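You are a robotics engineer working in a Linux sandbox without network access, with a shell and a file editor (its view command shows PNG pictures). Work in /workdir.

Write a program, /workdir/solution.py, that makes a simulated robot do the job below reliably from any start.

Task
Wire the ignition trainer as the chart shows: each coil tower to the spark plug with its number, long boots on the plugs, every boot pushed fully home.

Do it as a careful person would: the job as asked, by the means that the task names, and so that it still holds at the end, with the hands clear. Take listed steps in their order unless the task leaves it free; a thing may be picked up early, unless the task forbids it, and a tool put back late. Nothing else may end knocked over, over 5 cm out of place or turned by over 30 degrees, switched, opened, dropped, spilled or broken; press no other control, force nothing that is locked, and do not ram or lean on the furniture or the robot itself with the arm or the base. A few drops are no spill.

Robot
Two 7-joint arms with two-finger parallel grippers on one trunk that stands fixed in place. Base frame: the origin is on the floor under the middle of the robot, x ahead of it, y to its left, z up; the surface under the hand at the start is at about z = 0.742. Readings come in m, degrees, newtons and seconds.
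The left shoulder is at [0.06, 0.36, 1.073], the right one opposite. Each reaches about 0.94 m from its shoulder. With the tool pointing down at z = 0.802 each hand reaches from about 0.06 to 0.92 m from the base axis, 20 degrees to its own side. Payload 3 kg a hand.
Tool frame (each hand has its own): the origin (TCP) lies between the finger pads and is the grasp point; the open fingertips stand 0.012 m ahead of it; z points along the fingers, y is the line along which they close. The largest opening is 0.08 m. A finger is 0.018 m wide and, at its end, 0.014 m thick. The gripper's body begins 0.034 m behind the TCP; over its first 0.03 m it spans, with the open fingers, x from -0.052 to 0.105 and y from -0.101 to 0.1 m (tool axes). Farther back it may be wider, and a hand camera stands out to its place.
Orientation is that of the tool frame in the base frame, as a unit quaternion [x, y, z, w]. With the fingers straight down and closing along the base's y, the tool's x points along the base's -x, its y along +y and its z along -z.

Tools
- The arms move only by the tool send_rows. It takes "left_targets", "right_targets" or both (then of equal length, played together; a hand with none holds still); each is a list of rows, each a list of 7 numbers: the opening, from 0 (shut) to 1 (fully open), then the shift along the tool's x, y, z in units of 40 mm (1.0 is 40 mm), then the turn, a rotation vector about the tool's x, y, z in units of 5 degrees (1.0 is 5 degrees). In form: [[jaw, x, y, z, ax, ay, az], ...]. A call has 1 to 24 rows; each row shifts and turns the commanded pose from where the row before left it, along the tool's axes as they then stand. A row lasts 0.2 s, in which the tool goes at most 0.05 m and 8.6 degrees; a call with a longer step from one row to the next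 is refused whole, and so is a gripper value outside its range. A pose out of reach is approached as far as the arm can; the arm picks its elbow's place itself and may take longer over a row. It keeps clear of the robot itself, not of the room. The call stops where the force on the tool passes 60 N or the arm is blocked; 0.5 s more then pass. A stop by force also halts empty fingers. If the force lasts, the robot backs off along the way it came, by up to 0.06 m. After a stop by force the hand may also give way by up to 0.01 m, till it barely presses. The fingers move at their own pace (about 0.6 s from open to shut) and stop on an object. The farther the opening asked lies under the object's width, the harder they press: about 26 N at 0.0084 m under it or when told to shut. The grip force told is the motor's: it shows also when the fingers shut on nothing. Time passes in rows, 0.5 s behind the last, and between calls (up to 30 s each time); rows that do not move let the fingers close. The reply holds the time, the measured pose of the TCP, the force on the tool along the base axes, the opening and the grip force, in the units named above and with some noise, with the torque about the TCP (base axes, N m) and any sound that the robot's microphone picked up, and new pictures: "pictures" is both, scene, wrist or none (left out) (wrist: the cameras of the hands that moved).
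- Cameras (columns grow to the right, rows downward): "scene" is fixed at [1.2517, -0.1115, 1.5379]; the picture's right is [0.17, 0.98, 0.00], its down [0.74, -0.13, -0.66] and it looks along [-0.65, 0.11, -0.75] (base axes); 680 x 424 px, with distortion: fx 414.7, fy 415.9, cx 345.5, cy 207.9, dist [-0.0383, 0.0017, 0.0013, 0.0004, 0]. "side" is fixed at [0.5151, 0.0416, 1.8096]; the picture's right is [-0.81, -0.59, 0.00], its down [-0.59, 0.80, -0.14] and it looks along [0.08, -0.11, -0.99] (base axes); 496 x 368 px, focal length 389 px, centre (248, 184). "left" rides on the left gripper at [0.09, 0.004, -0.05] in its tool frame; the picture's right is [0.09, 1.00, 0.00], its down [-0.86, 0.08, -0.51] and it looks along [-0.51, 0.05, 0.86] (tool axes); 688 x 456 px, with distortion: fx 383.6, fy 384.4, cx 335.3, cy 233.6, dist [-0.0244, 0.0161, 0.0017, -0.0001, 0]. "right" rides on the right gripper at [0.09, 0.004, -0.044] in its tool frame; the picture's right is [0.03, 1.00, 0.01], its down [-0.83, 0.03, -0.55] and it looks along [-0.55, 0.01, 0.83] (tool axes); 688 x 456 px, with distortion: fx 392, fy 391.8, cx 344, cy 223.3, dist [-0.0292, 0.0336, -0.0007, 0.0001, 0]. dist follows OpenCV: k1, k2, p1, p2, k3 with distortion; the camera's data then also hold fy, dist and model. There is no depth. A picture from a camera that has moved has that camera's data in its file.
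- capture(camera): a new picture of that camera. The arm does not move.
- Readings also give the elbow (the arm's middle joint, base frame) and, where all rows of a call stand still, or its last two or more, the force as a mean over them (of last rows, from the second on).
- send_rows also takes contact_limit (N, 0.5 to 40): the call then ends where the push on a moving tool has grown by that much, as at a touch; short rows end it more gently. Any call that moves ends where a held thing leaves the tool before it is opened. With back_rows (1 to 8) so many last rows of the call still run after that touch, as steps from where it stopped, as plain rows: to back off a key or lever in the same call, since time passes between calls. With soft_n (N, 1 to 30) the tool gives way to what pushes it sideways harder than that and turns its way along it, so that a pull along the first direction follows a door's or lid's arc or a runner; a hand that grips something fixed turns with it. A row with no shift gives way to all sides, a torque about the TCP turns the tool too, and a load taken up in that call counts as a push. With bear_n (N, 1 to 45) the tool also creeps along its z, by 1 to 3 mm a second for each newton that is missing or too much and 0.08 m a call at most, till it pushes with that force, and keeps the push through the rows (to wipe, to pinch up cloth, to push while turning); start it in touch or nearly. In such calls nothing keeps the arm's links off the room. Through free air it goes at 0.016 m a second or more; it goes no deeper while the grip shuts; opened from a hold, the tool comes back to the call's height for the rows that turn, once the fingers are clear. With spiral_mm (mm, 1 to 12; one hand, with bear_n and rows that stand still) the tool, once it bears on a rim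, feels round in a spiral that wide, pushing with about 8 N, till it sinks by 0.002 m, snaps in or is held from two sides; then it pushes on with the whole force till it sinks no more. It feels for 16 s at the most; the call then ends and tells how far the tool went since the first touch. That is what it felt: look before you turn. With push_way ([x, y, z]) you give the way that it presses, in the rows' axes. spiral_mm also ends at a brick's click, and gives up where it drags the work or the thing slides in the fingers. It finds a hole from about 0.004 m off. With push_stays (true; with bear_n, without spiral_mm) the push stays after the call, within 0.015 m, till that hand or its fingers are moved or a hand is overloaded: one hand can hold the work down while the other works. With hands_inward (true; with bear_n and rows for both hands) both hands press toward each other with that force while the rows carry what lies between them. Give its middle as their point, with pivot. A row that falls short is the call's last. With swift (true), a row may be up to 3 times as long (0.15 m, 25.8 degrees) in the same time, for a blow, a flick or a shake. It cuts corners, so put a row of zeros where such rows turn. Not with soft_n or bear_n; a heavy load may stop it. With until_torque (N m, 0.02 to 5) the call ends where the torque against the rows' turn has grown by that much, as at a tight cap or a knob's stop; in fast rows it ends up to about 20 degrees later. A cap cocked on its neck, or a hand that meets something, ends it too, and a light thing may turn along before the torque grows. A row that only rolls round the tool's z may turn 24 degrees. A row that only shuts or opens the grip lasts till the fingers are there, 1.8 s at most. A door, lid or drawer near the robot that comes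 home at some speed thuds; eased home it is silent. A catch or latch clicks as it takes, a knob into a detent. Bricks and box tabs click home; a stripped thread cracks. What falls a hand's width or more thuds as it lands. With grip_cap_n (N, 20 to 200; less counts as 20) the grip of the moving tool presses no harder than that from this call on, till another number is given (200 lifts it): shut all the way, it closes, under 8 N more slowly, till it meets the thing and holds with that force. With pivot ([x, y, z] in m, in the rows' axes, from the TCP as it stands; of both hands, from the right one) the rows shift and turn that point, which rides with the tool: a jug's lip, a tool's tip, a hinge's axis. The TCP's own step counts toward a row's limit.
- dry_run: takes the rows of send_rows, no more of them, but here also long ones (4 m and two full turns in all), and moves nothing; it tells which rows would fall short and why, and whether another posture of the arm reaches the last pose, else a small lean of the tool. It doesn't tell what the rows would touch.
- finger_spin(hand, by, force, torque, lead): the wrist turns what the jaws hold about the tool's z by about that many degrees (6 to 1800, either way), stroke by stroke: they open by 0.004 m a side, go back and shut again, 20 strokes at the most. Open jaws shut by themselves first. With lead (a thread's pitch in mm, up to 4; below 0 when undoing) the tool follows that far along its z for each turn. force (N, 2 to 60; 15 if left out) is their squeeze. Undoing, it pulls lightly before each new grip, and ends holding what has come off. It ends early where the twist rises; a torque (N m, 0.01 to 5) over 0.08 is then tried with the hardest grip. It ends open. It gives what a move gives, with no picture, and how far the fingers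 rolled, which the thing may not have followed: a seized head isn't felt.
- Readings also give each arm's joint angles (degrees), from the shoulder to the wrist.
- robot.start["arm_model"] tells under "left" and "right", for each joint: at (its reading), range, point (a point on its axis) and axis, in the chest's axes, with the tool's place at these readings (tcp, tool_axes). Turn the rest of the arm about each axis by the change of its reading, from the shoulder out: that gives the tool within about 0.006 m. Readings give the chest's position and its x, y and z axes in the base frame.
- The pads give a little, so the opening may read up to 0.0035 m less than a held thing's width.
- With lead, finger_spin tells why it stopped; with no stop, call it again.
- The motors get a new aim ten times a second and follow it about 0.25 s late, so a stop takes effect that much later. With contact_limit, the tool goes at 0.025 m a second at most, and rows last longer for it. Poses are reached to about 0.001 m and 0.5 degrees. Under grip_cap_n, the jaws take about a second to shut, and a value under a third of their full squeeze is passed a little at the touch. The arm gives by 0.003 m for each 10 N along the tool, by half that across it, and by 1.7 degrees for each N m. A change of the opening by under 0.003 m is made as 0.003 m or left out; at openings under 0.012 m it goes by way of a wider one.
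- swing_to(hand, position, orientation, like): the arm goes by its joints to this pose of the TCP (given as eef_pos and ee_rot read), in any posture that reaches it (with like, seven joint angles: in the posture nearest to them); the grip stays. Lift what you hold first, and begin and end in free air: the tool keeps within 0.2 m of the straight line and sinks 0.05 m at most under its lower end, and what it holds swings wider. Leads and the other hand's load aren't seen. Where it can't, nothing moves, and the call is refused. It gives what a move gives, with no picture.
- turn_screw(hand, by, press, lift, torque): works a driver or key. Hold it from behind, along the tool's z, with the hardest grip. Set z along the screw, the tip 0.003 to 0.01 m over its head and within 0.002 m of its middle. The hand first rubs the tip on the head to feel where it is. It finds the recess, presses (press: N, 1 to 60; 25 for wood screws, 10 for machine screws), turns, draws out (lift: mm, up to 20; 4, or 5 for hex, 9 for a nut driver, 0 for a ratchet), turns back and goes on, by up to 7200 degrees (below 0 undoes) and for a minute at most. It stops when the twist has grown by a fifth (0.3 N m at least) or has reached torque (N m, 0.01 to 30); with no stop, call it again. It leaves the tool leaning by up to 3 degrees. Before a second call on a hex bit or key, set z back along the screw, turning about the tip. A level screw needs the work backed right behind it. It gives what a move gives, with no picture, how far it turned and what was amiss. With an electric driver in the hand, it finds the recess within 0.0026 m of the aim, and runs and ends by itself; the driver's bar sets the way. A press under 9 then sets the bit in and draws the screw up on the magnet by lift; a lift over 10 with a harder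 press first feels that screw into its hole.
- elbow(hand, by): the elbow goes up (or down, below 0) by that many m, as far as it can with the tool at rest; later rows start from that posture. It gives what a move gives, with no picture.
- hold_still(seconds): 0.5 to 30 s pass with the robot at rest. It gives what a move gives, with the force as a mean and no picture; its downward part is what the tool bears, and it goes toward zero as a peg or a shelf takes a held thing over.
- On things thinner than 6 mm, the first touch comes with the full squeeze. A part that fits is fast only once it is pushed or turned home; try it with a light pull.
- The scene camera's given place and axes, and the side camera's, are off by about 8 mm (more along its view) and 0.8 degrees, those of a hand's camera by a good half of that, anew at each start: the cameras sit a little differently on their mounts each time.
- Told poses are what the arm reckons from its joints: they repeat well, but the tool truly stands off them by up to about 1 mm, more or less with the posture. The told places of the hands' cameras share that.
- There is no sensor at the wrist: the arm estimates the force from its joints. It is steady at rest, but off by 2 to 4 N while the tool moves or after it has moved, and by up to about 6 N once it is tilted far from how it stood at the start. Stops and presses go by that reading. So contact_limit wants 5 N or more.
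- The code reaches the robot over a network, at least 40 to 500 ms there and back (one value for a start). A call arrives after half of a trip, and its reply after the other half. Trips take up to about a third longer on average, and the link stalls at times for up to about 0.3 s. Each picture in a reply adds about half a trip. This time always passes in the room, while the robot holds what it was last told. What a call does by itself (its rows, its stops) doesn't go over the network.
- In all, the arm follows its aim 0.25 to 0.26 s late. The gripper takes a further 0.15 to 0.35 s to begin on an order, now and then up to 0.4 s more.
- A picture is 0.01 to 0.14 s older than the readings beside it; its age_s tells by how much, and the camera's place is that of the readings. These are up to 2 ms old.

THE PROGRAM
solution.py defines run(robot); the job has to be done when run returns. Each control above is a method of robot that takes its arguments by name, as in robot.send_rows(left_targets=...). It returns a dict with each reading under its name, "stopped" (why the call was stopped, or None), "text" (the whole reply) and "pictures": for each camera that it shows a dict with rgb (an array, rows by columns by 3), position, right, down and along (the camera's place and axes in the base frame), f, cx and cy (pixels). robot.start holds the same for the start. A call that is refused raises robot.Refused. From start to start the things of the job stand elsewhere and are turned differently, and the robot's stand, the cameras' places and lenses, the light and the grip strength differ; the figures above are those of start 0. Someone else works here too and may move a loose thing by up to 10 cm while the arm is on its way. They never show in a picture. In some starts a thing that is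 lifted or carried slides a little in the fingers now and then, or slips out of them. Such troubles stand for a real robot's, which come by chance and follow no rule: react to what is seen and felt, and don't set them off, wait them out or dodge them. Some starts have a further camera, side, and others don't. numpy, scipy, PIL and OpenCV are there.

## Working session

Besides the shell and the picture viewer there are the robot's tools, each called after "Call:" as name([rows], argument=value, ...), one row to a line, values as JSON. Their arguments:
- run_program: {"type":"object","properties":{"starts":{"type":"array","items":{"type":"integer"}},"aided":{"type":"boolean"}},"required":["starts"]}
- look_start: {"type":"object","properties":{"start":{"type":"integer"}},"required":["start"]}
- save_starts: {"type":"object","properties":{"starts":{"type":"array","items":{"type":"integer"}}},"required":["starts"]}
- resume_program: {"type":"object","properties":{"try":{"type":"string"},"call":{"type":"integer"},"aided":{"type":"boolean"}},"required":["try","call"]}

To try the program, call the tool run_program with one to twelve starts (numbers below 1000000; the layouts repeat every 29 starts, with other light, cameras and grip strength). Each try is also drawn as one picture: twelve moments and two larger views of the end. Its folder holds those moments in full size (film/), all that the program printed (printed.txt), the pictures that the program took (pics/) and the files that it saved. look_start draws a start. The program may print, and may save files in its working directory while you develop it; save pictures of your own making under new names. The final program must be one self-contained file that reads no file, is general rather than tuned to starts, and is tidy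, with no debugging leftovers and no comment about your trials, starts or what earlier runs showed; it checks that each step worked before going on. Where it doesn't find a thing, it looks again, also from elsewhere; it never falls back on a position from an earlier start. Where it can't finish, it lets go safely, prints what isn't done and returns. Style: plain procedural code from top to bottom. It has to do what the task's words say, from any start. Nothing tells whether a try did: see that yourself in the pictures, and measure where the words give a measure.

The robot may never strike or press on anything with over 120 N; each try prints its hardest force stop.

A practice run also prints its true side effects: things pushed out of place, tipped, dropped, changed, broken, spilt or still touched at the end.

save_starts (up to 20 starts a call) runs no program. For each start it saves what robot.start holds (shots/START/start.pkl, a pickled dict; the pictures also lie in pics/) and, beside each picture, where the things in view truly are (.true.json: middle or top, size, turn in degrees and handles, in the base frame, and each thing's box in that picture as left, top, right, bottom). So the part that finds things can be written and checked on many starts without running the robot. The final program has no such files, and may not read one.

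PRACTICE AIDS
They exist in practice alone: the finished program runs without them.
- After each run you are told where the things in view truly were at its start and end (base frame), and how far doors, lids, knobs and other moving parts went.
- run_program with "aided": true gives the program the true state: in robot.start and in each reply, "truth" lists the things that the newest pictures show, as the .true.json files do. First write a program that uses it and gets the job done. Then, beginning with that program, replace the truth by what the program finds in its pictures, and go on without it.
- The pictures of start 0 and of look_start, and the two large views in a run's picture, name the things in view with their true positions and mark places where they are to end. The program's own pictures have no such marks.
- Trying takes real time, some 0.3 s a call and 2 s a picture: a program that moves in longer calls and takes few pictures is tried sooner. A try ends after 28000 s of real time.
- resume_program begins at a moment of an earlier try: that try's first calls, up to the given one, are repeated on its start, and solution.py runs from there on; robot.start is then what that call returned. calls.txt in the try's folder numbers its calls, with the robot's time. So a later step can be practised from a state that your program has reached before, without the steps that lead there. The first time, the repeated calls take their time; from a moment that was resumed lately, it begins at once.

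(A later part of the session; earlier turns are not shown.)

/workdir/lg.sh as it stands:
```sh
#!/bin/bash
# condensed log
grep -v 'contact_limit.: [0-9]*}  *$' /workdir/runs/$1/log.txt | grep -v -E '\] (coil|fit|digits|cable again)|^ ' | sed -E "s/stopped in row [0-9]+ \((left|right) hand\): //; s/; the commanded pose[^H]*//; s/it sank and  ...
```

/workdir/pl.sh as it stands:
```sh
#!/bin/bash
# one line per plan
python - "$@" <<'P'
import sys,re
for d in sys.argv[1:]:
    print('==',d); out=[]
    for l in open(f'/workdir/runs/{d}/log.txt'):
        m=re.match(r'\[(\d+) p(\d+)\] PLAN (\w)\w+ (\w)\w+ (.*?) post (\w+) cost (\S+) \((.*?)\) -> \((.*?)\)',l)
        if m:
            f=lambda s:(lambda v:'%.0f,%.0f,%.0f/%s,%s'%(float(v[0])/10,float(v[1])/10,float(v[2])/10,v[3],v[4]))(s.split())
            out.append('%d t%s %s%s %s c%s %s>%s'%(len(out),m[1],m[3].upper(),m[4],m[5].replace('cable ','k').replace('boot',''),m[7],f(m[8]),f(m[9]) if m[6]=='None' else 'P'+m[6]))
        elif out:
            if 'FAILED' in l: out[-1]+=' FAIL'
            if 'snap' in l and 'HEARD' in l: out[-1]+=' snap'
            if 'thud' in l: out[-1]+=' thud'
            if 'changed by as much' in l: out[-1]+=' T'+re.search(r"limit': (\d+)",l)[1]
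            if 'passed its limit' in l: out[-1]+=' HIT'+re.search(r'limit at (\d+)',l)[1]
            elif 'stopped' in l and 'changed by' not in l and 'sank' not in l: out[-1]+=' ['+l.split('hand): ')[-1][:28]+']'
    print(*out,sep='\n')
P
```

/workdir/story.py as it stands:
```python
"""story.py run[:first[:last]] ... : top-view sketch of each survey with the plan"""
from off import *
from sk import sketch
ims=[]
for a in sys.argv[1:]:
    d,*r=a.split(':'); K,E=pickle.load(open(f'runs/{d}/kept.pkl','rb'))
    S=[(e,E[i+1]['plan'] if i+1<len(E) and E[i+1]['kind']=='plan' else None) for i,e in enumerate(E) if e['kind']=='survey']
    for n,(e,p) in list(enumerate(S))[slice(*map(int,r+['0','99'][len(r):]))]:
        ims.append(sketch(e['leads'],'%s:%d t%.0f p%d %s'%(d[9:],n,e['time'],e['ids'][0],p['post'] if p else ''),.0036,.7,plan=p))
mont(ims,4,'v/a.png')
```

Call:
run_program(starts=[37,66,30,33,35,42,46,47,48,60,63,72])

```text
start 37: the program ran to its end; ended at 1678 s after 643 calls; force stops 0; side effects: none; picture: runs/029_start37/film.png
truly, at the start (base frame, m): ignition lead middle [0.382, 0.156, 0.751]; long boot middle [0.364, 0.035, 0.755], turned -139.0 degrees; short boot middle [0.428, 0.027, 0.757], turned 176.0 degrees; ignition lead middle [0.352, -0.273, 0.753]; long boot middle [0.381, -0.209, 0.756], turned -83.0 degrees; short boot middle [0.378, -0.163, 0.762], turned 19.0 degrees; ignition lead middle [0.432, -0.549, 0.755]; long boot middle [0.376, -0.441, 0.755], turned 20.0 degrees; short boot middle [0.392, -0.426, 0.758], turned -1.0 degrees; ignition lead middle [0.631, 0.167, 0.755]; long boot middle [0.596, 0.06, 0.755], turned 159.0 degrees; short boot middle [0.617, 0.031, 0.757], turned -174.0 degrees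; ignition lead middle [0.577, -0.14, 0.751]; long boot middle [0.47, -0.2, 0.755], turned -179.0 degrees; short boot middle [0.522, -0.268, 0.757], turned 73.0 degrees; ignition lead middle [0.51, -0.553, 0.756]
truly, at the end (base frame, m): ignition lead middle [0.526, 0.029, 0.79]; long boot middle [0.619, 0.133, 0.799], turned -118.0 degrees; short boot middle [0.638, -0.064, 0.799], turned 87.0 degrees; ignition lead middle [0.564, -0.264, 0.782]; long boot middle [0.645, -0.406, 0.8], turned -89.0 degrees; short boot middle [0.638, -0.102, 0.799], turned -87.0 degrees; ignition lead middle [0.523, -0.27, 0.788]; long boot middle [0.642, -0.345, 0.799], turned 92.0 degrees; short boot middle [0.643, -0.185, 0.799], turned 93.0 degrees; ignition lead middle [0.549, -0.083, 0.793]; long boot middle [0.623, 0.073, 0.799], turned -99.0 degrees; short boot middle [0.645, -0.229, 0.799], turned 89.0 degrees; ignition lead middle [0.527, -0.067, 0.775]; long boot middle [0.624, 0.013, 0.799], turned 150.0 degrees; short boot middle [0.641, -0.146, 0.799], turned 93.0 degrees; ignition lead middle [0.532, -0.372, 0.778]
All six leads are fitted.
time 1678 plans 19 failed 4 pics 195

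start 66: the program ran to its end; ended at 2902 s after 1319 calls; force stops 12, the hardest at 90 N; side effects: none; picture: runs/029_start66/film.png
truly, at the start (base frame, m): ignition lead middle [0.383, 0.156, 0.751]; long boot middle [0.362, 0.035, 0.755], turned -140.0 degrees; short boot middle [0.429, 0.027, 0.757], turned 176.0 degrees; ignition lead middle [0.352, -0.272, 0.753]; long boot middle [0.381, -0.208, 0.756], turned -83.0 degrees; short boot middle [0.377, -0.163, 0.761], turned 17.0 degrees; ignition lead middle [0.431, -0.548, 0.755]; long boot middle [0.372, -0.441, 0.755], turned 20.0 degrees; short boot middle [0.392, -0.424, 0.758], turned -8.0 degrees; ignition lead middle [0.631, 0.169, 0.755]; long boot middle [0.597, 0.061, 0.755], turned 159.0 degrees; short boot middle [0.613, 0.035, 0.757], turned -170.0 degrees; ignition lead middle [0.577, -0.14, 0.751]; long boot middle [0.47, -0.199, 0.755], turned -174.0 degrees; short boot middle [0.522, -0.268, 0.757], turned 74.0 degrees; ignition lead middle [0.51, -0.551, 0.756]
truly, at the end (base frame, m): ignition lead middle [0.544, -0.082, 0.802]; long boot middle [0.623, 0.073, 0.799], turned -98.0 degrees; short boot middle [0.645, -0.229, 0.799], turned 86.0 degrees; ignition lead middle [0.521, 0.013, 0.777]; long boot middle [0.62, 0.134, 0.799], turned -88.0 degrees; short boot middle [0.637, -0.064, 0.799], turned -83.0 degrees; ignition lead middle [0.562, -0.323, 0.824]; long boot middle [0.644, -0.405, 0.799], turned -65.0 degrees; short boot middle [0.557, -0.26, 0.759], turned -70.0 degrees; ignition lead middle [0.556, -0.368, 0.814]; long boot middle [0.645, -0.465, 0.8], turned -93.0 degrees; short boot middle [0.647, -0.268, 0.799], turned 89.0 degrees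; ignition lead middle [0.527, -0.067, 0.778]; long boot middle [0.626, 0.013, 0.799], turned -123.0 degrees; short boot middle [0.641, -0.146, 0.799], turned 102.0 degrees; ignition lead middle [0.523, -0.27, 0.778]
Not done: no boot has snapped home on tower 4
time 2902 plans 40 failed 15 pics 386

start 30: the program ran to its end; ended at 2469 s after 934 calls; force stops 0; side effects: none; picture: runs/029_start30/film.png
truly, at the start (base frame, m): ignition lead middle [0.331, 0.322, 0.752]; long boot middle [0.277, 0.212, 0.756], turned -168.0 degrees; short boot middle [0.326, 0.186, 0.758], turned 141.0 degrees; ignition lead middle [0.453, -0.046, 0.759]; long boot middle [0.366, 0.04, 0.756], turned -145.0 degrees; short boot middle [0.377, 0.061, 0.759], turned -108.0 degrees; ignition lead middle [0.334, -0.345, 0.752]; long boot middle [0.307, -0.223, 0.756], turned -150.0 degrees; short boot middle [0.355, -0.213, 0.758], turned 148.0 degrees; ignition lead middle [0.564, 0.347, 0.752]; long boot middle [0.475, 0.261, 0.756], turned -167.0 degrees; short boot middle [0.509, 0.225, 0.758], turned 115.0 degrees; ignition lead middle [0.491, -0.05, 0.759]; long boot middle [0.534, -0.161, 0.757], turned 20.0 degrees; short boot middle [0.567, -0.157, 0.758], turned 18.0 degrees; ignition lead middle [0.571, -0.399, 0.752]
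truly, at the end (base frame, m): ignition lead middle [0.478, 0.063, 0.804]; long boot middle [0.564, 0.211, 0.8], turned -120.0 degrees; short boot middle [0.563, -0.091, 0.8], turned 85.0 degrees; ignition lead middle [0.451, -0.113, 0.781]; long boot middle [0.55, -0.207, 0.8], turned 80.0 degrees; short boot middle [0.564, -0.047, 0.8], turned 71.0 degrees; ignition lead middle [0.463, -0.121, 0.792]; long boot middle [0.548, -0.267, 0.8], turned -95.0 degrees; short boot middle [0.567, 0.035, 0.8], turned -88.0 degrees; ignition lead middle [0.467, 0.176, 0.78]; long boot middle [0.566, 0.271, 0.8], turned 96.0 degrees; short boot middle [0.568, 0.074, 0.8], turned 87.0 degrees; ignition lead middle [0.455, 0.075, 0.799]; long boot middle [0.562, 0.152, 0.8], turned 138.0 degrees; short boot middle [0.566, -0.009, 0.8], turned -94.0 degrees; ignition lead middle [0.451, -0.211, 0.791]
All six leads are fitted.
time 2469 plans 27 failed 4 pics 266

start 33: the program ran to its end; ended at 1374 s after 526 calls; force stops 0; side effects: none; picture: runs/029_start33/film.png
truly, at the start (base frame, m): ignition lead middle [0.44, 0.296, 0.748]; long boot middle [0.346, 0.209, 0.752], turned -150.0 degrees; short boot middle [0.404, 0.166, 0.753], turned 115.0 degrees; ignition lead middle [0.406, -0.077, 0.748]; long boot middle [0.326, 0.019, 0.752], turned -120.0 degrees; short boot middle [0.39, 0.061, 0.753], turned 127.0 degrees; ignition lead middle [0.412, -0.434, 0.764]; long boot middle [0.368, -0.321, 0.752], turned 18.0 degrees; short boot middle [0.402, -0.304, 0.755], turned 1.0 degrees; ignition lead middle [0.565, 0.283, 0.748]; long boot middle [0.519, 0.169, 0.752], turned -17.0 degrees; short boot middle [0.563, 0.148, 0.753],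 turned 92.0 degrees; ignition lead middle [0.485, 0.105, 0.748]; long boot middle [0.448, -0.006, 0.752], turned -64.0 degrees; short boot middle [0.49, -0.032, 0.753], turned 81.0 degrees; ignition lead middle [0.475, -0.458, 0.758]
truly, at the end (base frame, m): ignition lead middle [0.491, 0.176, 0.792]; long boot middle [0.572, 0.289, 0.795], turned -150.0 degrees; short boot middle [0.596, 0.094, 0.796], turned 94.0 degrees; ignition lead middle [0.516, -0.103, 0.788]; long boot middle [0.615, -0.247, 0.796], turned -82.0 degrees; short boot middle [0.599, 0.055, 0.796], turned -150.0 degrees; ignition lead middle [0.499, -0.217, 0.785]; long boot middle [0.62, -0.308, 0.795], turned 158.0 degrees; ignition lead middle [0.498, 0.078, 0.792]; long boot middle [0.576, 0.23, 0.796], turned -61.0 degrees; short boot middle [0.609, -0.072, 0.796], turned 88.0 degrees; ignition lead middle [0.485, 0.086, 0.774]; long boot middle [0.581, 0.17, 0.795], turned -168.0 degrees; short boot middle [0.603, 0.011, 0.795], turned 94.0 degrees; ignition lead middle [0.509, -0.121, 0.772]; short boot middle [0.606, -0.028, 0.796], turned -78.0 degrees
All six leads are fitted.
time 1374 plans 15 failed 0 pics 146

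start 35: the program ran to its end; ended at 1639 s after 608 calls; force stops 0; side effects: none; picture: runs/029_start35/film.png
truly, at the start (base frame, m): ignition lead middle [0.476, 0.347, 0.75]; long boot middle [0.374, 0.273, 0.751], turned 167.0 degrees; short boot middle [0.41, 0.233, 0.751], turned 132.0 degrees; ignition lead middle [0.319, -0.03, 0.745]; long boot middle [0.335, 0.093, 0.749], turned -169.0 degrees; short boot middle [0.362, 0.093, 0.751], turned 145.0 degrees; ignition lead middle [0.374, -0.333, 0.745]; long boot middle [0.291, -0.226, 0.749], turned -141.0 degrees; short boot middle [0.41, -0.195, 0.751], turned 102.0 degrees; ignition lead middle [0.512, 0.357, 0.75]; long boot middle [0.514, 0.233, 0.752], turned -154.0 degrees; short boot middle [0.556, 0.234, 0.751], turned -171.0 degrees; ignition lead middle [0.419, 0.055, 0.745]; long boot middle [0.421, -0.073, 0.749], turned 27.0 degrees; short boot middle [0.466, -0.053, 0.751], turned -165.0 degrees; ignition lead middle [0.466, -0.386, 0.745]
truly, at the end (base frame, m): ignition lead middle [0.473, -0.23, 0.788]; long boot middle [0.566, -0.332, 0.793], turned -70.0 degrees; short boot middle [0.584, -0.136, 0.793], turned 86.0 degrees; ignition lead middle [0.491, -0.116, 0.79]; long boot middle [0.569, -0.272, 0.793], turned -94.0 degrees; short boot middle [0.591, 0.03, 0.793], turned 94.0 degrees; ignition lead middle [0.489, 0.058, 0.778]; long boot middle [0.591, 0.206, 0.793], turned -72.0 degrees; short boot middle [0.585, -0.097, 0.793], turned 83.0 degrees; ignition lead middle [0.478, 0.168, 0.779]; long boot middle [0.594, 0.266, 0.793], turned 86.0 degrees; short boot middle [0.594, 0.069, 0.793], turned 89.0 degrees; ignition lead middle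 [0.485, 0.063, 0.769]; long boot middle [0.588, 0.146, 0.793], turned 146.0 degrees; short boot middle [0.589, -0.014, 0.793], turned 87.0 degrees; ignition lead middle [0.473, -0.126, 0.77]
All six leads are fitted.
time 1639 plans 18 failed 1 pics 182

start 42: the program ran to its end; ended at 1917 s after 673 calls; force stops 0; side effects: none; picture: runs/029_start42/film.png
truly, at the start (base frame, m): ignition lead middle [0.54, 0.362, 0.737]; long boot middle [0.472, 0.245, 0.741], turned -86.0 degrees; short boot middle [0.581, 0.229, 0.742], turned 158.0 degrees; ignition lead middle [0.602, -0.122, 0.737]; long boot middle [0.544, -0.012, 0.741], turned -135.0 degrees; short boot middle [0.587, 0.011, 0.742], turned 163.0 degrees; ignition lead middle [0.589, -0.393, 0.737]; long boot middle [0.543, -0.277, 0.741], turned -141.0 degrees; short boot middle [0.589, -0.259, 0.742], turned 156.0 degrees; ignition lead middle [0.663, 0.344, 0.737]; long boot middle [0.647, 0.225, 0.741], turned -152.0 degrees; short boot middle [0.699, 0.212, 0.742], turned 135.0 degrees; ignition lead middle [0.671, 0.122, 0.737]; long boot middle [0.644, 0.006, 0.741], turned -71.0 degrees; short boot middle [0.735, 0.013, 0.742], turned 108.0 degrees; ignition lead middle [0.802, -0.204, 0.737]
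truly, at the end (base frame, m): ignition lead middle [0.653, 0.186, 0.774]; long boot middle [0.741, 0.294, 0.785], turned -83.0 degrees; short boot middle [0.769, 0.098, 0.785], turned 95.0 degrees; ignition lead middle [0.678, -0.113, 0.762]; long boot middle [0.789, -0.183, 0.784], turned -29.0 degrees; short boot middle [0.781, -0.023, 0.784], turned 90.0 degrees; ignition lead middle [0.693, -0.212, 0.779]; long boot middle [0.801, -0.302, 0.785], turned 132.0 degrees; short boot middle [0.79, -0.105, 0.785], turned 99.0 degrees; ignition lead middle [0.658, 0.085, 0.765]; long boot middle [0.753, 0.174, 0.784], turned 100.0 degrees; short boot middle [0.777, 0.016, 0.785], turned 94.0 degrees; ignition lead middle [0.682, 0.081, 0.774]; long boot middle [0.747, 0.234, 0.784], turned 99.0 degrees; short boot middle [0.786, -0.066, 0.784], turned 94.0 degrees; ignition lead middle [0.722, -0.101, 0.785]
All six leads are fitted.
time 1917 plans 22 failed 4 pics 204

start 46: the program ran to its end; ended at 2578 s after 1012 calls; force stops 1, the hardest at 60 N; side effects: ig lead4 a on the floor; ig lead4 b on the floor; picture: runs/029_start46/film.png
truly, at the start (base frame, m): ignition lead middle [0.417, 0.221, 0.738]; long boot middle [0.294, 0.203, 0.742], turned 141.0 degrees; short boot middle [0.302, 0.15, 0.744], turned 86.0 degrees; ignition lead middle [0.353, -0.089, 0.738]; long boot middle [0.31, 0.035, 0.742], turned -163.0 degrees; short boot middle [0.413, 0.037, 0.744], turned 97.0 degrees; ignition lead middle [0.331, -0.402, 0.738]; long boot middle [0.259, -0.296, 0.742], turned -131.0 degrees; short boot middle [0.309, -0.272, 0.744], turned -173.0 degrees; ignition lead middle [0.573, 0.211, 0.765]; long boot middle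 [0.531, 0.113, 0.743], turned 138.0 degrees; short boot middle [0.555, 0.081, 0.746], turned 177.0 degrees; ignition lead middle [0.491, 0.078, 0.738]; long boot middle [0.474, -0.04, 0.742], turned -136.0 degrees; short boot middle [0.52, -0.055, 0.744], turned 105.0 degrees; ignition lead middle [0.4, -0.347, 0.74]
truly, at the end (base frame, m): ignition lead middle [0.462, 0.022, 0.778]; long boot middle [0.547, 0.174, 0.786], turned -84.0 degrees; short boot middle [0.554, -0.129, 0.786], turned 78.0 degrees; ignition lead middle [0.431, 0.038, 0.763]; long boot middle [0.547, 0.115, 0.786], turned -77.0 degrees; short boot middle [0.555, -0.046, 0.786], turned 91.0 degrees; ignition lead middle [0.46, -0.152, 0.784]; long boot middle [0.544, -0.305, 0.786], turned -77.0 degrees; short boot middle [0.555, -0.001, 0.786], turned 97.0 degrees; ignition lead middle [-0.037, 0.278, 0.014]; long boot middle [0.007, 0.391, 0.008], turned -135.0 degrees; short boot middle [0.076, 0.342, 0.006], turned -179.0 degrees; ignition lead middle [0.447, -0.267, 0.78]; long boot middle [0.545, -0.365, 0.786], turned -54.0 degrees; short boot middle [0.554, -0.168, 0.786], turned 108.0 degrees; ignition lead middle [0.443, -0.164, 0.763]
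Not done: no boot has snapped home on plug 1, tower 1
time 2578 plans 19 failed 2 pics 448

start 47: the program ran to its end; ended at 1499 s after 537 calls; force stops 0; side effects: none; picture: runs/029_start47/film.png
truly, at the start (base frame, m): ignition lead middle [0.394, 0.254, 0.746]; long boot middle [0.355, 0.136, 0.75], turned -139.0 degrees; short boot middle [0.402, 0.121, 0.751], turned 143.0 degrees; ignition lead middle [0.453, -0.196, 0.746]; long boot middle [0.397, -0.085, 0.75], turned -136.0 degrees; short boot middle [0.441, -0.063, 0.751], turned 162.0 degrees; ignition lead middle [0.437, -0.473, 0.746]; long boot middle [0.422, -0.349, 0.75], turned -156.0 degrees; short boot middle [0.471, -0.344, 0.751], turned 142.0 degrees; ignition lead middle [0.475, 0.298, 0.746]; long boot middle [0.46, 0.174, 0.75], turned -128.0 degrees; short boot middle [0.509, 0.169, 0.751], turned 154.0 degrees; ignition lead middle [0.624, -0.068, 0.746]; long boot middle [0.612, -0.19, 0.75], turned -131.0 degrees; short boot middle [0.661, -0.197, 0.751], turned 109.0 degrees; ignition lead middle [0.532, -0.31, 0.746]
truly, at the end (base frame, m): ignition lead middle [0.519, 0.025, 0.788]; long boot middle [0.577, 0.189, 0.793], turned 121.0 degrees; short boot middle [0.634, -0.108, 0.793], turned 91.0 degrees; ignition lead middle [0.53, -0.161, 0.771]; long boot middle [0.645, -0.224, 0.793], turned -56.0 degrees; short boot middle [0.627, -0.064, 0.793], turned 112.0 degrees; ignition lead middle [0.546, -0.146, 0.792]; long boot middle [0.655, -0.283, 0.793], turned -82.0 degrees; short boot middle [0.614, 0.018, 0.793], turned 99.0 degrees; ignition lead middle [0.498, 0.035, 0.769]; long boot middle [0.586, 0.13, 0.793], turned -158.0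 degrees; short boot middle [0.621, -0.026, 0.793], turned 101.0 degrees; ignition lead middle [0.472, 0.134, 0.782]; long boot middle [0.567, 0.249, 0.793], turned 126.0 degrees; short boot middle [0.608, 0.056, 0.793], turned 102.0 degrees; ignition lead middle [0.554, -0.26, 0.771]
All six leads are fitted.
time 1499 plans 15 failed 2 pics 148

start 48: the program ran to its end; ended at 1330 s after 501 calls; force stops 0; side effects: none; picture: runs/029_start48/film.png
truly, at the start (base frame, m): ignition lead middle [0.422, 0.325, 0.735]; long boot middle [0.37, 0.212, 0.739], turned -146.0 degrees; short boot middle [0.414, 0.192, 0.741], turned 136.0 degrees; ignition lead middle [0.448, -0.131, 0.739]; long boot middle [0.442, -0.018, 0.743], turned -114.0 degrees; short boot middle [0.42, -0.054, 0.741], turned 47.0 degrees; ignition lead middle [0.443, -0.367, 0.735]; long boot middle [0.421, -0.244, 0.739], turned -153.0 degrees; short boot middle [0.47, -0.236, 0.741], turned 145.0 degrees; ignition lead middle [0.625, 0.247, 0.735]; long boot middle [0.586, 0.132, 0.739], turned -140.0 degrees; short boot middle [0.631, 0.112, 0.741], turned 93.0 degrees; ignition lead middle [0.559, -0.028, 0.735]; long boot middle [0.532, -0.149, 0.739], turned -122.0 degrees; short boot middle [0.577, -0.161, 0.741], turned 107.0 degrees; ignition lead middle [0.551, -0.349, 0.735]
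truly, at the end (base frame, m): ignition lead middle [0.551, 0.04, 0.779]; long boot middle [0.626, 0.196, 0.783], turned -82.0 degrees; short boot middle [0.654, -0.106, 0.784], turned 82.0 degrees; ignition lead middle [0.592, -0.181, 0.779]; long boot middle [0.653, -0.222, 0.783], turned -46.0 degrees; short boot middle [0.651, -0.061, 0.783], turned 180.0 degrees; ignition lead middle [0.561, -0.134, 0.785]; long boot middle [0.656, -0.282, 0.783], turned -157.0 degrees; short boot middle [0.646, 0.022, 0.783], turned 96.0 degrees; ignition lead middle [0.533, 0.155, 0.763]; long boot middle [0.623, 0.257, 0.782], turned -171.0 degrees; short boot middle [0.644, 0.06, 0.783], turned 90.0 degrees; ignition lead middle [0.532, 0.05, 0.765]; long boot middle [0.631, 0.137, 0.783], turned -86.0 degrees; short boot middle [0.649, -0.023, 0.783], turned 89.0 degrees; ignition lead middle [0.558, -0.248, 0.762]
All six leads are fitted.
time 1330 plans 13 failed 1 pics 130

start 60: the program ran to its end; ended at 1532 s after 614 calls; force stops 0; side effects: none; picture: runs/029_start60/film.png
truly, at the start (base frame, m): ignition lead middle [0.638, 0.355, 0.744]; long boot middle [0.557, 0.256, 0.745], turned 153.0 degrees; short boot middle [0.61, 0.226, 0.748], turned -172.0 degrees; ignition lead middle [0.445, 0.013, 0.739]; long boot middle [0.523, 0.125, 0.745], turned -51.0 degrees; short boot middle [0.585, 0.022, 0.747], turned -73.0 degrees; ignition lead middle [0.474, -0.366, 0.741]; long boot middle [0.442, -0.246, 0.745], turned -148.0 degrees; short boot middle [0.489, -0.233, 0.746], turned 150.0 degrees; ignition lead middle [0.681, 0.308, 0.741]; long boot middle [0.698, 0.185, 0.745], turned -125.0 degrees; short boot middle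 [0.747, 0.192, 0.746], turned 162.0 degrees; ignition lead middle [0.734, -0.121, 0.741]; long boot middle [0.677, -0.23, 0.745], turned 152.0 degrees; short boot middle [0.72, -0.254, 0.746], turned 120.0 degrees; ignition lead middle [0.664, -0.224, 0.747]
truly, at the end (base frame, m): ignition lead middle [0.592, -0.216, 0.78]; long boot middle [0.682, -0.339, 0.789], turned 78.0 degrees; short boot middle [0.733, -0.148, 0.789], turned 74.0 degrees; ignition lead middle [0.679, 0.174, 0.766]; long boot middle [0.811, 0.246, 0.789], turned -99.0 degrees; short boot middle [0.775, 0.052, 0.789], turned -123.0 degrees; ignition lead middle [0.644, -0.113, 0.789]; long boot middle [0.695, -0.28, 0.789], turned -116.0 degrees; short boot middle [0.769, 0.014, 0.789], turned 85.0 degrees; ignition lead middle [0.669, 0.074, 0.765]; long boot middle [0.785, 0.129, 0.788], turned 86.0 degrees; short boot middle [0.759, -0.029, 0.789], turned 77.0 degrees; ignition lead middle [0.681, 0.055, 0.787]; long boot middle [0.797, 0.187, 0.789], turned -26.0 degrees; short boot middle [0.741, -0.11, 0.789], turned 68.0 degrees; ignition lead middle [0.613, -0.118, 0.765]
All six leads are fitted.
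time 1532 plans 18 failed 1 pics 181

start 63: the program ran to its end; ended at 1565 s after 563 calls; force stops 0; side effects: none; picture: runs/029_start63/film.png
truly, at the start (base frame, m): ignition lead middle [0.562, 0.297, 0.752]; long boot middle [0.527, 0.178, 0.756], turned -138.0 degrees; short boot middle [0.574, 0.164, 0.757], turned 144.0 degrees; ignition lead middle [0.603, -0.069, 0.752]; long boot middle [0.547, 0.041, 0.756], turned -131.0 degrees; short boot middle [0.59, 0.065, 0.757], turned 120.0 degrees; ignition lead middle [0.52, -0.422, 0.752]; long boot middle [0.474, -0.307, 0.756], turned -141.0 degrees; short boot middle [0.52, -0.288, 0.757], turned 157.0 degrees; ignition lead middle [0.805, 0.243, 0.756]; long boot middle [0.724, 0.152, 0.756], turned 142.0 degrees; short boot middle [0.754, 0.12, 0.763], turned 143.0 degrees; ignition lead middle [0.719, 0.036, 0.752]; long boot middle [0.657, -0.072, 0.756], turned -163.0 degrees; short boot middle [0.7, -0.096, 0.757], turned 107.0 degrees; ignition lead middle [0.64, -0.296, 0.752]
truly, at the end (base frame, m): ignition lead middle [0.688, 0.017, 0.799]; long boot middle [0.791, 0.158, 0.8], turned -85.0 degrees; short boot middle [0.766, -0.144, 0.8], turned -86.0 degrees; ignition lead middle [0.65, -0.167, 0.781]; long boot middle [0.745, -0.258, 0.8], turned 92.0 degrees; short boot middle [0.771, -0.1, 0.8], turned 108.0 degrees; ignition lead middle [0.671, -0.156, 0.799]; long boot middle [0.739, -0.317, 0.8], turned 154.0 degrees; short boot middle [0.78, -0.017, 0.8], turned 92.0 degrees; ignition lead middle [0.69, 0.13, 0.784]; long boot middle [0.797, 0.218, 0.799], turned 129.0 degrees; short boot middle [0.784, 0.021, 0.8], turned 79.0 degrees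; ignition lead middle [0.674, 0.032, 0.776]; long boot middle [0.784, 0.099, 0.799], turned -123.0 degrees; short boot middle [0.776, -0.061, 0.8], turned 83.0 degrees; ignition lead middle [0.647, -0.268, 0.779]
All six leads are fitted.
time 1565 plans 15 failed 0 pics 156

start 72: the program ran to its end; ended at 1629 s after 570 calls; force stops 0; side effects: none; picture: runs/029_start72/film.png
truly, at the start (base frame, m): ignition lead middle [0.469, 0.247, 0.74]; long boot middle [0.4, 0.146, 0.742], turned -26.0 degrees; short boot middle [0.435, 0.117, 0.743], turned -11.0 degrees; ignition lead middle [0.358, -0.255, 0.738]; long boot middle [0.386, -0.134, 0.742], turned -172.0 degrees; short boot middle [0.434, -0.145, 0.743], turned 121.0 degrees; ignition lead middle [0.454, -0.479, 0.738]; long boot middle [0.356, -0.386, 0.742], turned -134.0 degrees; short boot middle [0.461, -0.339, 0.743], turned 163.0 degrees; ignition lead middle [0.53, 0.241, 0.74]; long boot middle [0.549, 0.123, 0.743], turned -5.0 degrees; short boot middle [0.575, 0.116, 0.743], turned 11.0 degrees; ignition lead middle [0.479, -0.063, 0.738]; long boot middle [0.561, -0.154, 0.742], turned -113.0 degrees; short boot middle [0.587, -0.125, 0.743], turned 118.0 degrees; ignition lead middle [0.585, -0.341, 0.738]
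truly, at the end (base frame, m): ignition lead middle [0.552, 0.067, 0.78]; long boot middle [0.658, 0.158, 0.786], turned -90.0 degrees; short boot middle [0.651, -0.04, 0.786], turned 84.0 degrees; ignition lead middle [0.542, -0.221, 0.779]; long boot middle [0.615, -0.379, 0.786], turned -97.0 degrees; short boot middle [0.647, -0.079, 0.785], turned 83.0 degrees; ignition lead middle [0.52, -0.332, 0.77]; long boot middle [0.608, -0.439, 0.786], turned -91.0 degrees; short boot middle [0.634, -0.244, 0.786], turned 86.0 degrees; ignition lead middle [0.539, -0.032, 0.767]; long boot middle [0.648, 0.038, 0.785], turned 175.0 degrees; short boot middle [0.644, -0.122, 0.786], turned 80.0 degrees; ignition lead middle [0.544, -0.049, 0.778]; long boot middle [0.651, 0.097, 0.785], turned -80.0 degrees; short boot middle [0.637, -0.205, 0.786], turned 83.0 degrees; ignition lead middle [0.523, -0.233, 0.761]
All six leads are fitted.
time 1629 plans 17 failed 1 pics 161
```

```bash
cd /workdir; ./pl.sh 029_start66 029_start46 029_start37
```

```text
== 029_start66
0 t76 Ll k128 c-19.1 -2,38,1/-64,0>-8,56,6/227,0
1 t147 Ll  c-13.8 -18,-3,1/209,0>P2 snap
2 t231 Ls  c-67.7 -15,36,2/57,9>P8 snap
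3 t306 Ll  c-11.5 -27,2,2/268,-22>P6 snap
4 t392 Ls k412 c-61.1 -6,15,5/-86,0>-15,4,6/-132,0 T40 T10 FAIL
5 t444 Ls k369 c-58.3 -12,18,4/-38,0>-14,8,6/-110,0 T40 T10 FAIL
6 t494 Ls k383 c-55.5 -10,18,5/-44,0>-14,7,6/-110,0 T40 T10 FAIL
7 t544 Rs k398 c-50.2 -8,18,6/126,-30>-14,5,6/70,-30 T40 T10 FAIL [the held thing left the tool]
8 t638 Ll k170 c-45.9 -18,9,5/161,0>-17,18,6/141,0 FAIL
9 t679 Ls k412 c-50.6 -8,17,7/-58,0>-15,4,6/-110,0
10 t757 Ls k355 c-47.3 -10,12,5/-60,0>-13,9,6/-110,0
11 t830 Rs k355 c-21.5 -8,5,3/132,0>-13,9,6/70,0 T15 FAIL
12 t875 Ls  c-67.9 -11,4,3/230,-32>P0 snap
13 t951 Rl  c-10.2 -9,-26,2/65,6>P3 [the held thing left the tool] FAIL
14 t994 Rl k114 c-6.2 -15,-40,2/58,0>-20,-53,6/704,0
15 t1062 Rl  c-5.0 -6,-54,1/348,2>P3 snap
16 t1143 Rs  c-70.1 -19,4,1/87,1>P9 snap
17 t1207 Ll  c2.3 -27,21,1/280,-0>P1 snap
18 t1286 Ls k369 c-59.6 -17,40,1/43,0>-19,41,6/58,0
19 t1336 Ls k383 c-58.1 -16,40,1/244,0>-23,38,6/275,0
20 t1387 Ls  c-63.1 -19,45,2/258,-31>P10 snap
21 t1469 Rl k28 c3.1 -20,-33,1/-26,0>-25,-42,6/260,0
22 t1532 Rl  c-0.8 -24,-35,1/89,0>P4 snap
23 t1612 Rs  c-70.4 -17,-46,1/278,0>P7 snap
24 t1706 Ll k128 c10.0 -6,56,1/62,0>-10,28,6/375,0
25 t1772 Rl  c6.6 -23,22,1/226,-0>P5 snap
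26 t1854 Rs  c-70.2 -14,-47,1/305,4>P11 snap
27 t2041 Rs k270 c-52.8 -21,-9,4/-7,0>-22,-10,6/80,0
28 t2092 Rs  c-56.7 -11,-21,2/308,-2>P5 T8 FAIL
29 t2126 Rs  c-55.0 -10,-22,2/304,3>P5 T15 T15 T15 T15 T15 T15 T15 T15 T15 FAIL HIT72 HIT72 HIT88 HIT88 HIT90 HIT90 HIT74 HIT74 HIT72 HIT72 HIT74 HIT74 HIT64 T15
30 t2191 Rs k412 c-53.7 -28,-19,30/-332,-15>-26,0,6/-43,-15 HIT85 T15 T15 T15 T15 T15 T15 T15 T15 FAIL HIT78 HIT78 HIT72 HIT72 HIT74 HIT74 HIT75 HIT75
31 t2239 Rs  c-57.0 -19,-16,3/435,-31>P5 T8 FAIL
32 t2301 Rs  c-56.0 -19,-16,3/435,-32>P5 FAIL
33 t2341 Rs k398 c-55.4 -18,-10,3/62,0>-26,-1,6/295,0 thud
34 t2407 Rs k327 c-50.5 -17,-2,2/-14,15>-21,-4,6/92,15
35 t2468 Rs  c-65.8 -19,8,1/102,7>P5 snap [the held thing left the tool]
36 t2679 Rs  c-61.4 -17,-12,2/284,-3>P7 T15 T10 T15 FAIL
37 t2760 Rl k213 c-55.0 -17,-22,18/122,0>-24,-27,6/434,0 FAIL
38 t2801 Rs k341 c-56.7 -2,-14,11/57,-15>-23,-16,6/97,-15
39 t2850 Ls  c-61.4 -20,-11,2/192,13>P7 T15 T10 FAIL
== 029_start46
0 t96 Ls k227 c-17.6 2,35,8/-53,15>-19,36,6/171,15 thud
1 t188 Ll k114 c-13.1 -10,17,1/-45,15>-9,55,6/226,15
2 t282 Rl  c-3.1 -25,10,1/97,0>P2 snap
3 t390 Ls  c-70.4 -19,-4,1/277,2>P8 snap
4 t487 Rl k28 c-3.2 -17,-21,1/84,0>-12,-46,6/380,0 HIT60
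5 t584 Rl  c-1.6 -5,-46,1/19,0>P3 snap
6 t691 Rs  c-68.3 -15,-41,2/285,2>P9 T8 snap
7 t790 Ll  c1.9 -26,27,2/381,-25>P1 snap
8 t898 Ls k383 c-61.0 -17,39,1/230,15>-18,44,6/238,15
9 t973 Ls k383 c-43.3 -16,38,1/246,0>-9,41,6/220,0
10 t1052 Ls  c-70.4 -5,45,2/42,-0>P10 snap
11 t1145 Rl k114 c9.8 -24,-37,2/-61,-30>-19,-50,6/256,-30 T8 FAIL
12 t1204 Rl k85 c10.3 -25,-34,2/-48,-30>-18,-47,6/281,-30 T8 FAIL
13 t1264 Rs k312 c10.5 -19,-33,1/134,15>-13,-56,6/376,15
14 t1353 Rl  c-3.0 -6,-44,1/41,0>P4 snap
15 t1449 Rs  c-70.4 -16,-46,1/284,2>P7 snap
16 t1557 Ll k128 c8.0 -7,56,2/68,0>-10,25,6/375,0
17 t1641 Rl  c-4.2 -24,27,1/188,1>P5 snap
18 t1754 Rs  c-70.1 -15,-49,1/295,3>P11 snap
== 029_start37
0 t84 Ll k114 c-19.2 -2,36,1/-55,0>-20,49,6/366,0
1 t159 Ll  c-16.5 -18,-3,1/209,1>P2 snap
2 t268 Ls  c-68.8 -15,36,2/233,-31>P8 snap
3 t359 Rl  c-12.7 -9,-26,2/67,8>P5 snap
4 t450 Rs  c-68.9 -18,-8,1/81,0>P11 snap
5 t522 Ll  c-11.9 -25,2,3/258,-42>P7 snap
6 t618 Ll k199 c-56.1 -20,5,14/179,0>-20,13,6/203,0 FAIL
7 t666 Rs k398 c-59.3 -9,11,5/-44,0>-17,18,6/80,0 T40 T10 FAIL
8 t719 Ls k383 c-55.3 -10,13,6/151,0>-17,16,6/260,0 T40 T10 FAIL
9 t799 Ls k398 c-54.1 -8,13,9/-204,0>-17,18,6/-78,0 T40 T10 FAIL
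10 t872 Rs k412 c-49.3 -6,13,9/-58,0>-17,19,6/80,0 thud
11 t950 Rs  c-68.9 -14,20,3/-14,-14>P4 snap
12 t1035 Ll  c-1.1 -9,55,1/12,-0>P1 snap
13 t1123 Ls  c-63.0 -15,42,2/238,-44>P10 snap
14 t1211 Ll  c-0.9 -27,21,1/279,0>P0 snap
15 t1302 Ls  c-70.4 -14,55,1/63,1>P6 snap
16 t1387 Rl k128 c7.4 -23,-41,1/-65,0>-21,-40,6/475,0
17 t1472 Rl  c-4.1 -21,-50,1/317,1>P3 snap
18 t1559 Rs  c-68.7 -21,4,2/97,9>P9 snap
```

```bash
cd /workdir && python story.py 029_start66:0:24
```

```text
(no output)
```

View /workdir/v/a.png

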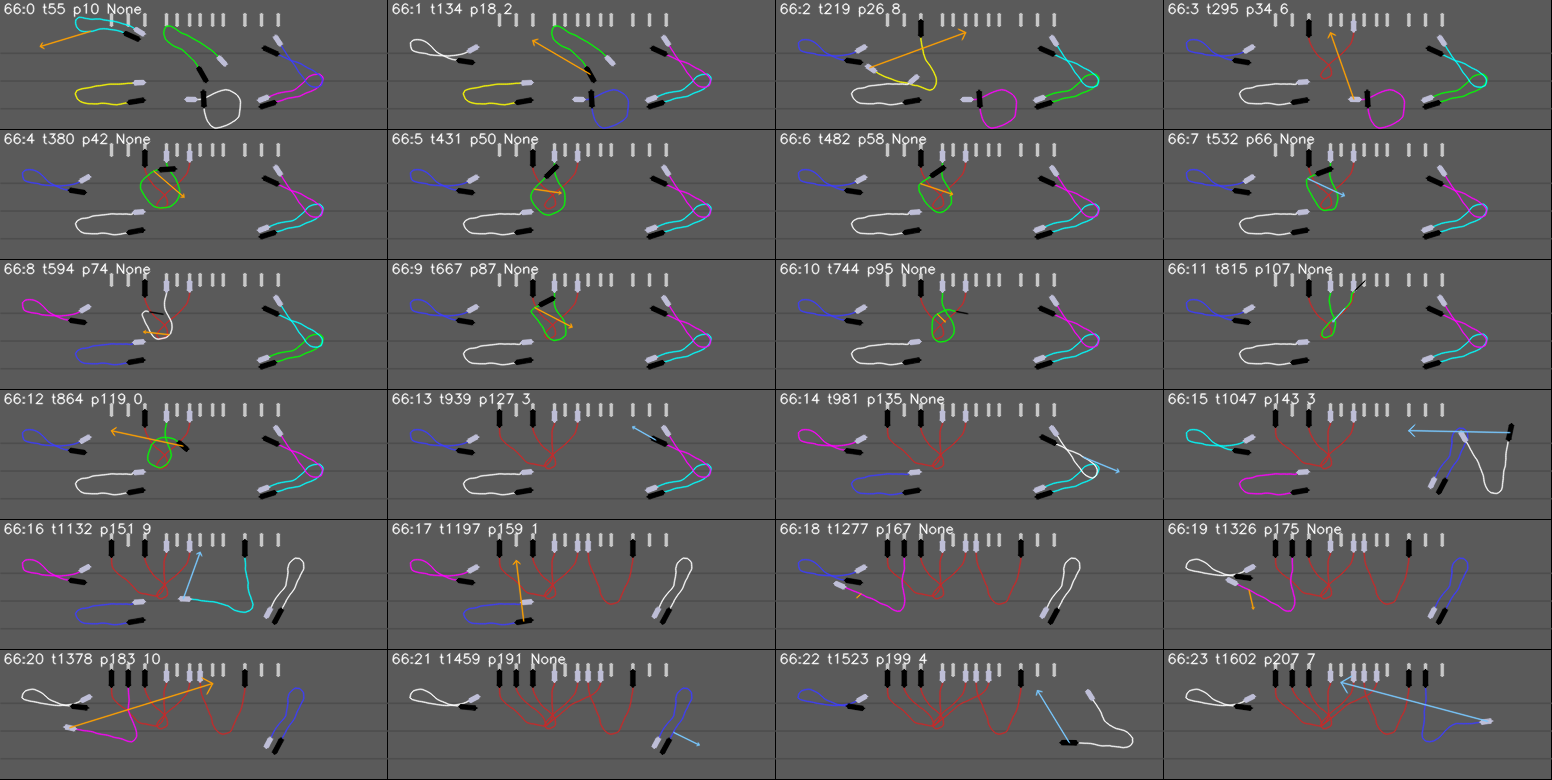

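```bash
cd /workdir && ./lg.sh 029_start66 | awk -F'[][ ]' '($2>=1770 && $2<2240)' | cut -c1-230 | grep -v ramp | head -90
```

```text
[1772 p230] PLAN right long boot post 5 cost 6.6 (-228.3 220.5 14.0 226 -0 0) -> (-54.5 -300.0 57.4 0 0 0) [ 1.8 -0. ]
[1779 p231] boot again (-208.9 240.6 9.2 226 -0) (-208.8 240.7 9.1 226 -0) 0.98 0.88
[1786 p231] shut depth 5.4 (5.5) squeeze 0.7 27.1
[1826 p231] right (-18.2 -299.8 56.2 -0 -1 -0) F [-4. 0. -2.] gap 0.0163 {bear_n: 20, spiral_mm: 6} SANK 
[1826 p231] off (-6.7 0.2 -1.7 -0 -1 -0)
[1827 p231] right (-13.8 -299.5 56.1 -0 -1 0) F [-14. 1. 2.] gap 0.0163 {} HEARD snap
[1827 p231] pushed (-13.8 -299.5 56.1 -0 -1 0) 14 True
[1836 p232] snag? 2688 43
[1847 p238] survey 6 =P2 P8 g21 minf | =P0 P6 g22 minf | =P1 P10 g17 minf | =P3 P9 g23 minf | =P4 P7 g16 minf | P5 -15,-45:0.9 g31 m31
[1854 p238] PLAN right short boot post 11 cost -70.2 (-139.5 -466.8 14.5 305 4 0) -> (-25.0 -102.0 55.8 0 0 0) [ -0.2 -70. ]
[1858 p239] boot again (-153.7 -446.5 9.7 305 4) (-153.5 -446.5 9.2 305 4) 0.95 0.82
[1864 p239] shut depth 4.0 (4.5) squeeze 0.0 27.5
[1899 p239] right (-0.3 -102.0 53.0 1 -1 -0) F [-1. -0. -1.] gap 0.019 {bear_n: 20, spiral_mm: 6} SANK 
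[1899 p239] off (-4.3 0.0 -3.5 1 -1 -0)
[1901 p239] right (5.6 -101.8 53.3 1 -1 -0) F [-22. -3. 7.] gap 0.019 {} HEARD snap
[1901 p239] pushed (5.6 -101.8 53.3 1 -1 -0) 22 True
[1910 p240] snag? 3804 358
[1910 p240] SHED
[1926 p241] snag? 860 185
[1930 p242] home? 5 -0.00325 True
[1944 p242] pushed (-31.5 -299.8 52.2 -0 7 0) 27 False
[1948 p242] right (-55.4 -301.2 56.2 -0 8 -0) F [0. 1. 0.] gap 0.0156 {} HEARD pop
[1953 p243] home? 5 None True
[1961 p243] pushed (-36.2 -300.0 54.9 -0 8 -0) 0 False
[1972 p244] home? 4 0.00099 True
[1975 p245] home? 3 -0.00125 True
[1979 p246] home? 11 -0.00075 True
[1983 p247] home? 10 0.00049 True
[1987 p248] home? 9 -0.00100 True
[1997 p249] home? 8 -0.00100 True
[2000 p250] home? 7 -0.00050 True
[2004 p251] home? 6 -0.00250 True
[2008 p252] home? 2 -1.0408340855860843e-17 True
[2012 p253] home? 1 -0.00200 True
[2016 p254] home? 0 -0.00100 True
[2028 p260] survey 6 P0 P6 g22 minf | P1 P10 g-67 minf | P2 P8 g18 minf | P3 P9 g20 minf | P4 P7 g-195 minf | -8,-18:0.5 P11 g12 m12
[2041 p260] PLAN right short cable 270 post None cost -52.8 (-206.8 -93.7 43.0 -7 0 0) -> (-223.2 -96.9 55.0 80 0 0) [ 5.4 -70. 1.4]
[2049 p261] shut depth 3.1 (3.0) squeeze 0.5 26.6
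[2073 p262] snag? 592 35
[2082 p268] survey 6 =P0 P6 g22 minf | =P1 P10 g-67 minf | =P2 P8 g18 minf | =P3 P9 g20 minf | =P4 P7 g-195 minf | -13,-18:0.8 P11 g19 m19
[2092 p268] PLAN right short boot post 5 cost -56.7 (-109.8 -205.5 23.1 308 -2 6) -> (-55.5 -300.0 59.4 0 8 0) [ 10.9 -70. ]
[2094 p269] boot again (-126.5 -183.2 20.9 308 -10) (-125.9 -182.7 19.9 310 -11) 0.89 0.85
[2099 p269] right (-106.0 -209.3 33.7 -50 -3 6) F [ 0. -1. 4.] gap 0.0255 {contact_limit: 8} TOUCH 
[2108 p270] snag? 2142 18
[2108 p270] FAILED
[2117 p276] survey 6 =P0 P6 g22 minf | =P1 P10 g-67 minf | =P2 P8 g18 minf | =P3 P9 g20 minf | =P4 P7 g-195 minf | -12,-18:0.7 P11 g17 m17
[2126 p276] PLAN right short boot post 5 cost -55.0 (-101.3 -217.2 23.3 304 3 6) -> (-40.5 -300.0 55.5 0 0 0) [ 11.8 -70. ]
[2129 p277] boot again (-124.2 -182.2 18.3 304 3) (-124.3 -181.6 17.6 313 -9) 0.88 0.87
[2136 p277] shut depth 7.8 (6.7) squeeze 1.0 26.4
[2140 p277] right (-94.9 -214.4 83.3 -47 -9 6) F [ 3. -2. -9.] gap 0.016 {contact_limit: 15} TOUCH 
[2151 p277] right (-130.4 -228.3 106.8 -47 -9 5) F [ 5. 2. -10.] gap 0.0269 {contact_limit: 15} TOUCH 
[2151 p277] SHED
[2153 p277] right (-134.1 -229.6 125.1 -33 -6 2) F [ 3. 0. -8.] gap 0.0799 {contact_limit: 15} TOUCH 
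[2154 p277] right (-133.3 -229.7 124.2 -31 -6 8) F [ 4. 0. -12.] gap 0.0799 {contact_limit: 15} TOUCH 
[2158 p277] right (-130.7 -228.3 163.2 -11 2 -50) F [ 9. 0. -13.] gap 0.0799 {contact_limit: 15} TOUCH 
[2160 p277] right (-129.0 -224.8 166.0 -13 3 -51) F [ 7. -1. -10.] gap 0.0799 {contact_limit: 15} TOUCH 
[2160 p277] SHED
[2161 p277] right (-128.6 -229.1 159.8 -13 2 -40) F [ 8. -1. -12.] gap 0.0799 {contact_limit: 15} TOUCH 
[2162 p277] right (-128.8 -231.8 153.6 -13 1 -28) F [ 8. -2. -13.] gap 0.0799 {contact_limit: 15} TOUCH 
[2166 p277] right (-129.3 -229.3 164.4 -11 2 -47) F [ 11. 0. -12.] gap 0.0799 {contact_limit: 15} TOUCH 
[2166 p277] FAILED
[2167 p277] left (-248.6 818.5 369.2 -3 -0 0) F [1. 1. 0.] gap 0.0799 {} the force on the tool passed its limit at 72 N (the readings are from after the stop)
[2167 p277] right (-130.4 -237.9 167.3 -14 4 -44) F [ 11. 7. -14.] gap 0.0802 {} the force on the tool passed its limit at 72 N (the readings are from after the stop)
[2169 p277] left (-247.1 776.2 371.9 -2 -1 -0) F [-0. 1. 1.] gap 0.0799 {} the force on the tool passed its limit at 88 N (the readings are from after the stop)
[2169 p277] right (-124.9 -245.2 167.3 -14 3 -38) F [ 10. 13. -14.] gap 0.0802 {} the force on the tool passed its limit at 88 N (the readings are from after the stop)
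[2171 p279] left (-246.4 721.9 377.1 -2 -4 -0) F [-2. -1. 0.] gap 0.0799 {} the force on the tool passed its limit at 90 N (the readings are from after the stop)
[2171 p279] right (-130.2 -246.9 169.5 -15 -0 -36) F [ 19. 17. -29.] gap 0.0802 {} the force on the tool passed its limit at 90 N (the readings are from after the stop)
[2172 p281] left (-245.4 693.0 377.5 -2 -4 0) F [-1. -2. -1.] gap 0.0799 {} the force on the tool passed its limit at 74 N (the readings are from after the stop)
[2172 p281] right (-134.1 -241.9 166.7 -16 -1 -35) F [ 18. 6. -28.] gap 0.0802 {} the force on the tool passed its limit at 74 N (the readings are from after the stop)
[2172 p283] survey 6 =P0 P6 g22 minf | =P1 P10 g-67 minf | =P2 P8 g18 minf | =P3 P9 g20 minf | =P4 P7 g-195 minf | -44,-5:0.0 P11 g15 m0
[2177 p283] left (-227.6 633.5 379.8 -2 -7 0) F [ 0. -2. -1.] gap 0.0799 {} the force on the tool passed its limit at 72 N (the readings are from after the stop)
[2177 p283] right (-122.4 -240.2 170.7 -15 -7 -33) F [ 10. 1. -22.] gap 0.0802 {} the force on the tool passed its limit at 72 N (the readings are from after the stop)
[2178 p285] left (-244.2 618.7 379.4 -1 -7 0) F [-2. -2. 1.] gap 0.0799 {} the force on the tool passed its limit at 74 N (the readings are from after the stop)
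[2178 p285] right (-133.8 -244.4 169.3 -17 -5 -34) F [ 20. 12. -29.] gap 0.0802 {} the force on the tool passed its limit at 74 N (the readings are from after the stop)
[2178 p287] survey 10 =P0 P6 g22 minf | =P1 P10 g-67 minf | =P2 P8 g18 minf | =P3 P9 g20 minf | =P4 P7 g-195 minf | -30,-19:0.0 P11 g17 m0
[2188 p287] right (-41.4 -155.4 118.9 -4 1 -5) F [ -6. -16. -5.] gap 0.0235 {} the force on the tool passed its limit at 64 N (the readings are from after the stop)
[2188 p288] home? 11 -0.00175 True
[2189 p288] right (-44.4 -161.8 122.1 -4 1 -5) F [ -4. -10. -8.] gap 0.0252 {contact_limit: 15} TOUCH 
[2191 p288] PLAN right short cable 412 post None cost -53.7 (-284.0 -189.1 297.4 -332 -15 0) -> (-261.8 4.7 55.0 -43 -15 0) [ 5. -70. 1.8]
[2193 p288] right (-99.5 -183.0 149.5 2 -5 -5) F [ 8. -7. -20.] gap 0.0156 {} the force on the tool passed its limit at 85 N (the readings are from after the stop)
[2194 p288] right (-99.1 -186.4 147.7 1 -6 -5) F [ 5. -4. -16.] gap 0.0214 {contact_limit: 15} TOUCH 
[2194 p288] SHED
[2196 p288] right (-101.7 -194.6 142.6 -1 -5 -6) F [ 8. -16. -21.] gap 0.0772 {contact_limit: 15} TOUCH 
[2197 p288] right (-104.5 -190.8 147.5 -1 -3 10) F [ 7. -6. -14.] gap 0.0782 {contact_limit: 15} TOUCH 
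[2201 p288] right (-119.2 -188.7 167.1 -3 0 -40) F [ 6. -4. -8.] gap 0.0799 {contact_limit: 15} TOUCH 
[2202 p288] right (-118.3 -187.4 170.5 -3 1 -41) F [ 7. -6. -9.] gap 0.0799 {contact_limit: 15} TOUCH 
[2202 p288] SHED
[2204 p288] right (-118.8 -192.0 163.8 -4 0 -24) F [ 7. -6. -11.] gap 0.0796 {contact_limit: 15} TOUCH 
[2205 p288] right (-117.8 -195.0 157.6 -5 0 -7) F [ 10. -5. -13.] gap 0.0796 {contact_limit: 15} TOUCH 
[2209 p288] right (-120.6 -192.6 165.3 -3 0 -28) F [ 7. -2. -8.] gap 0.0799 {contact_limit: 15} TOUCH 
```

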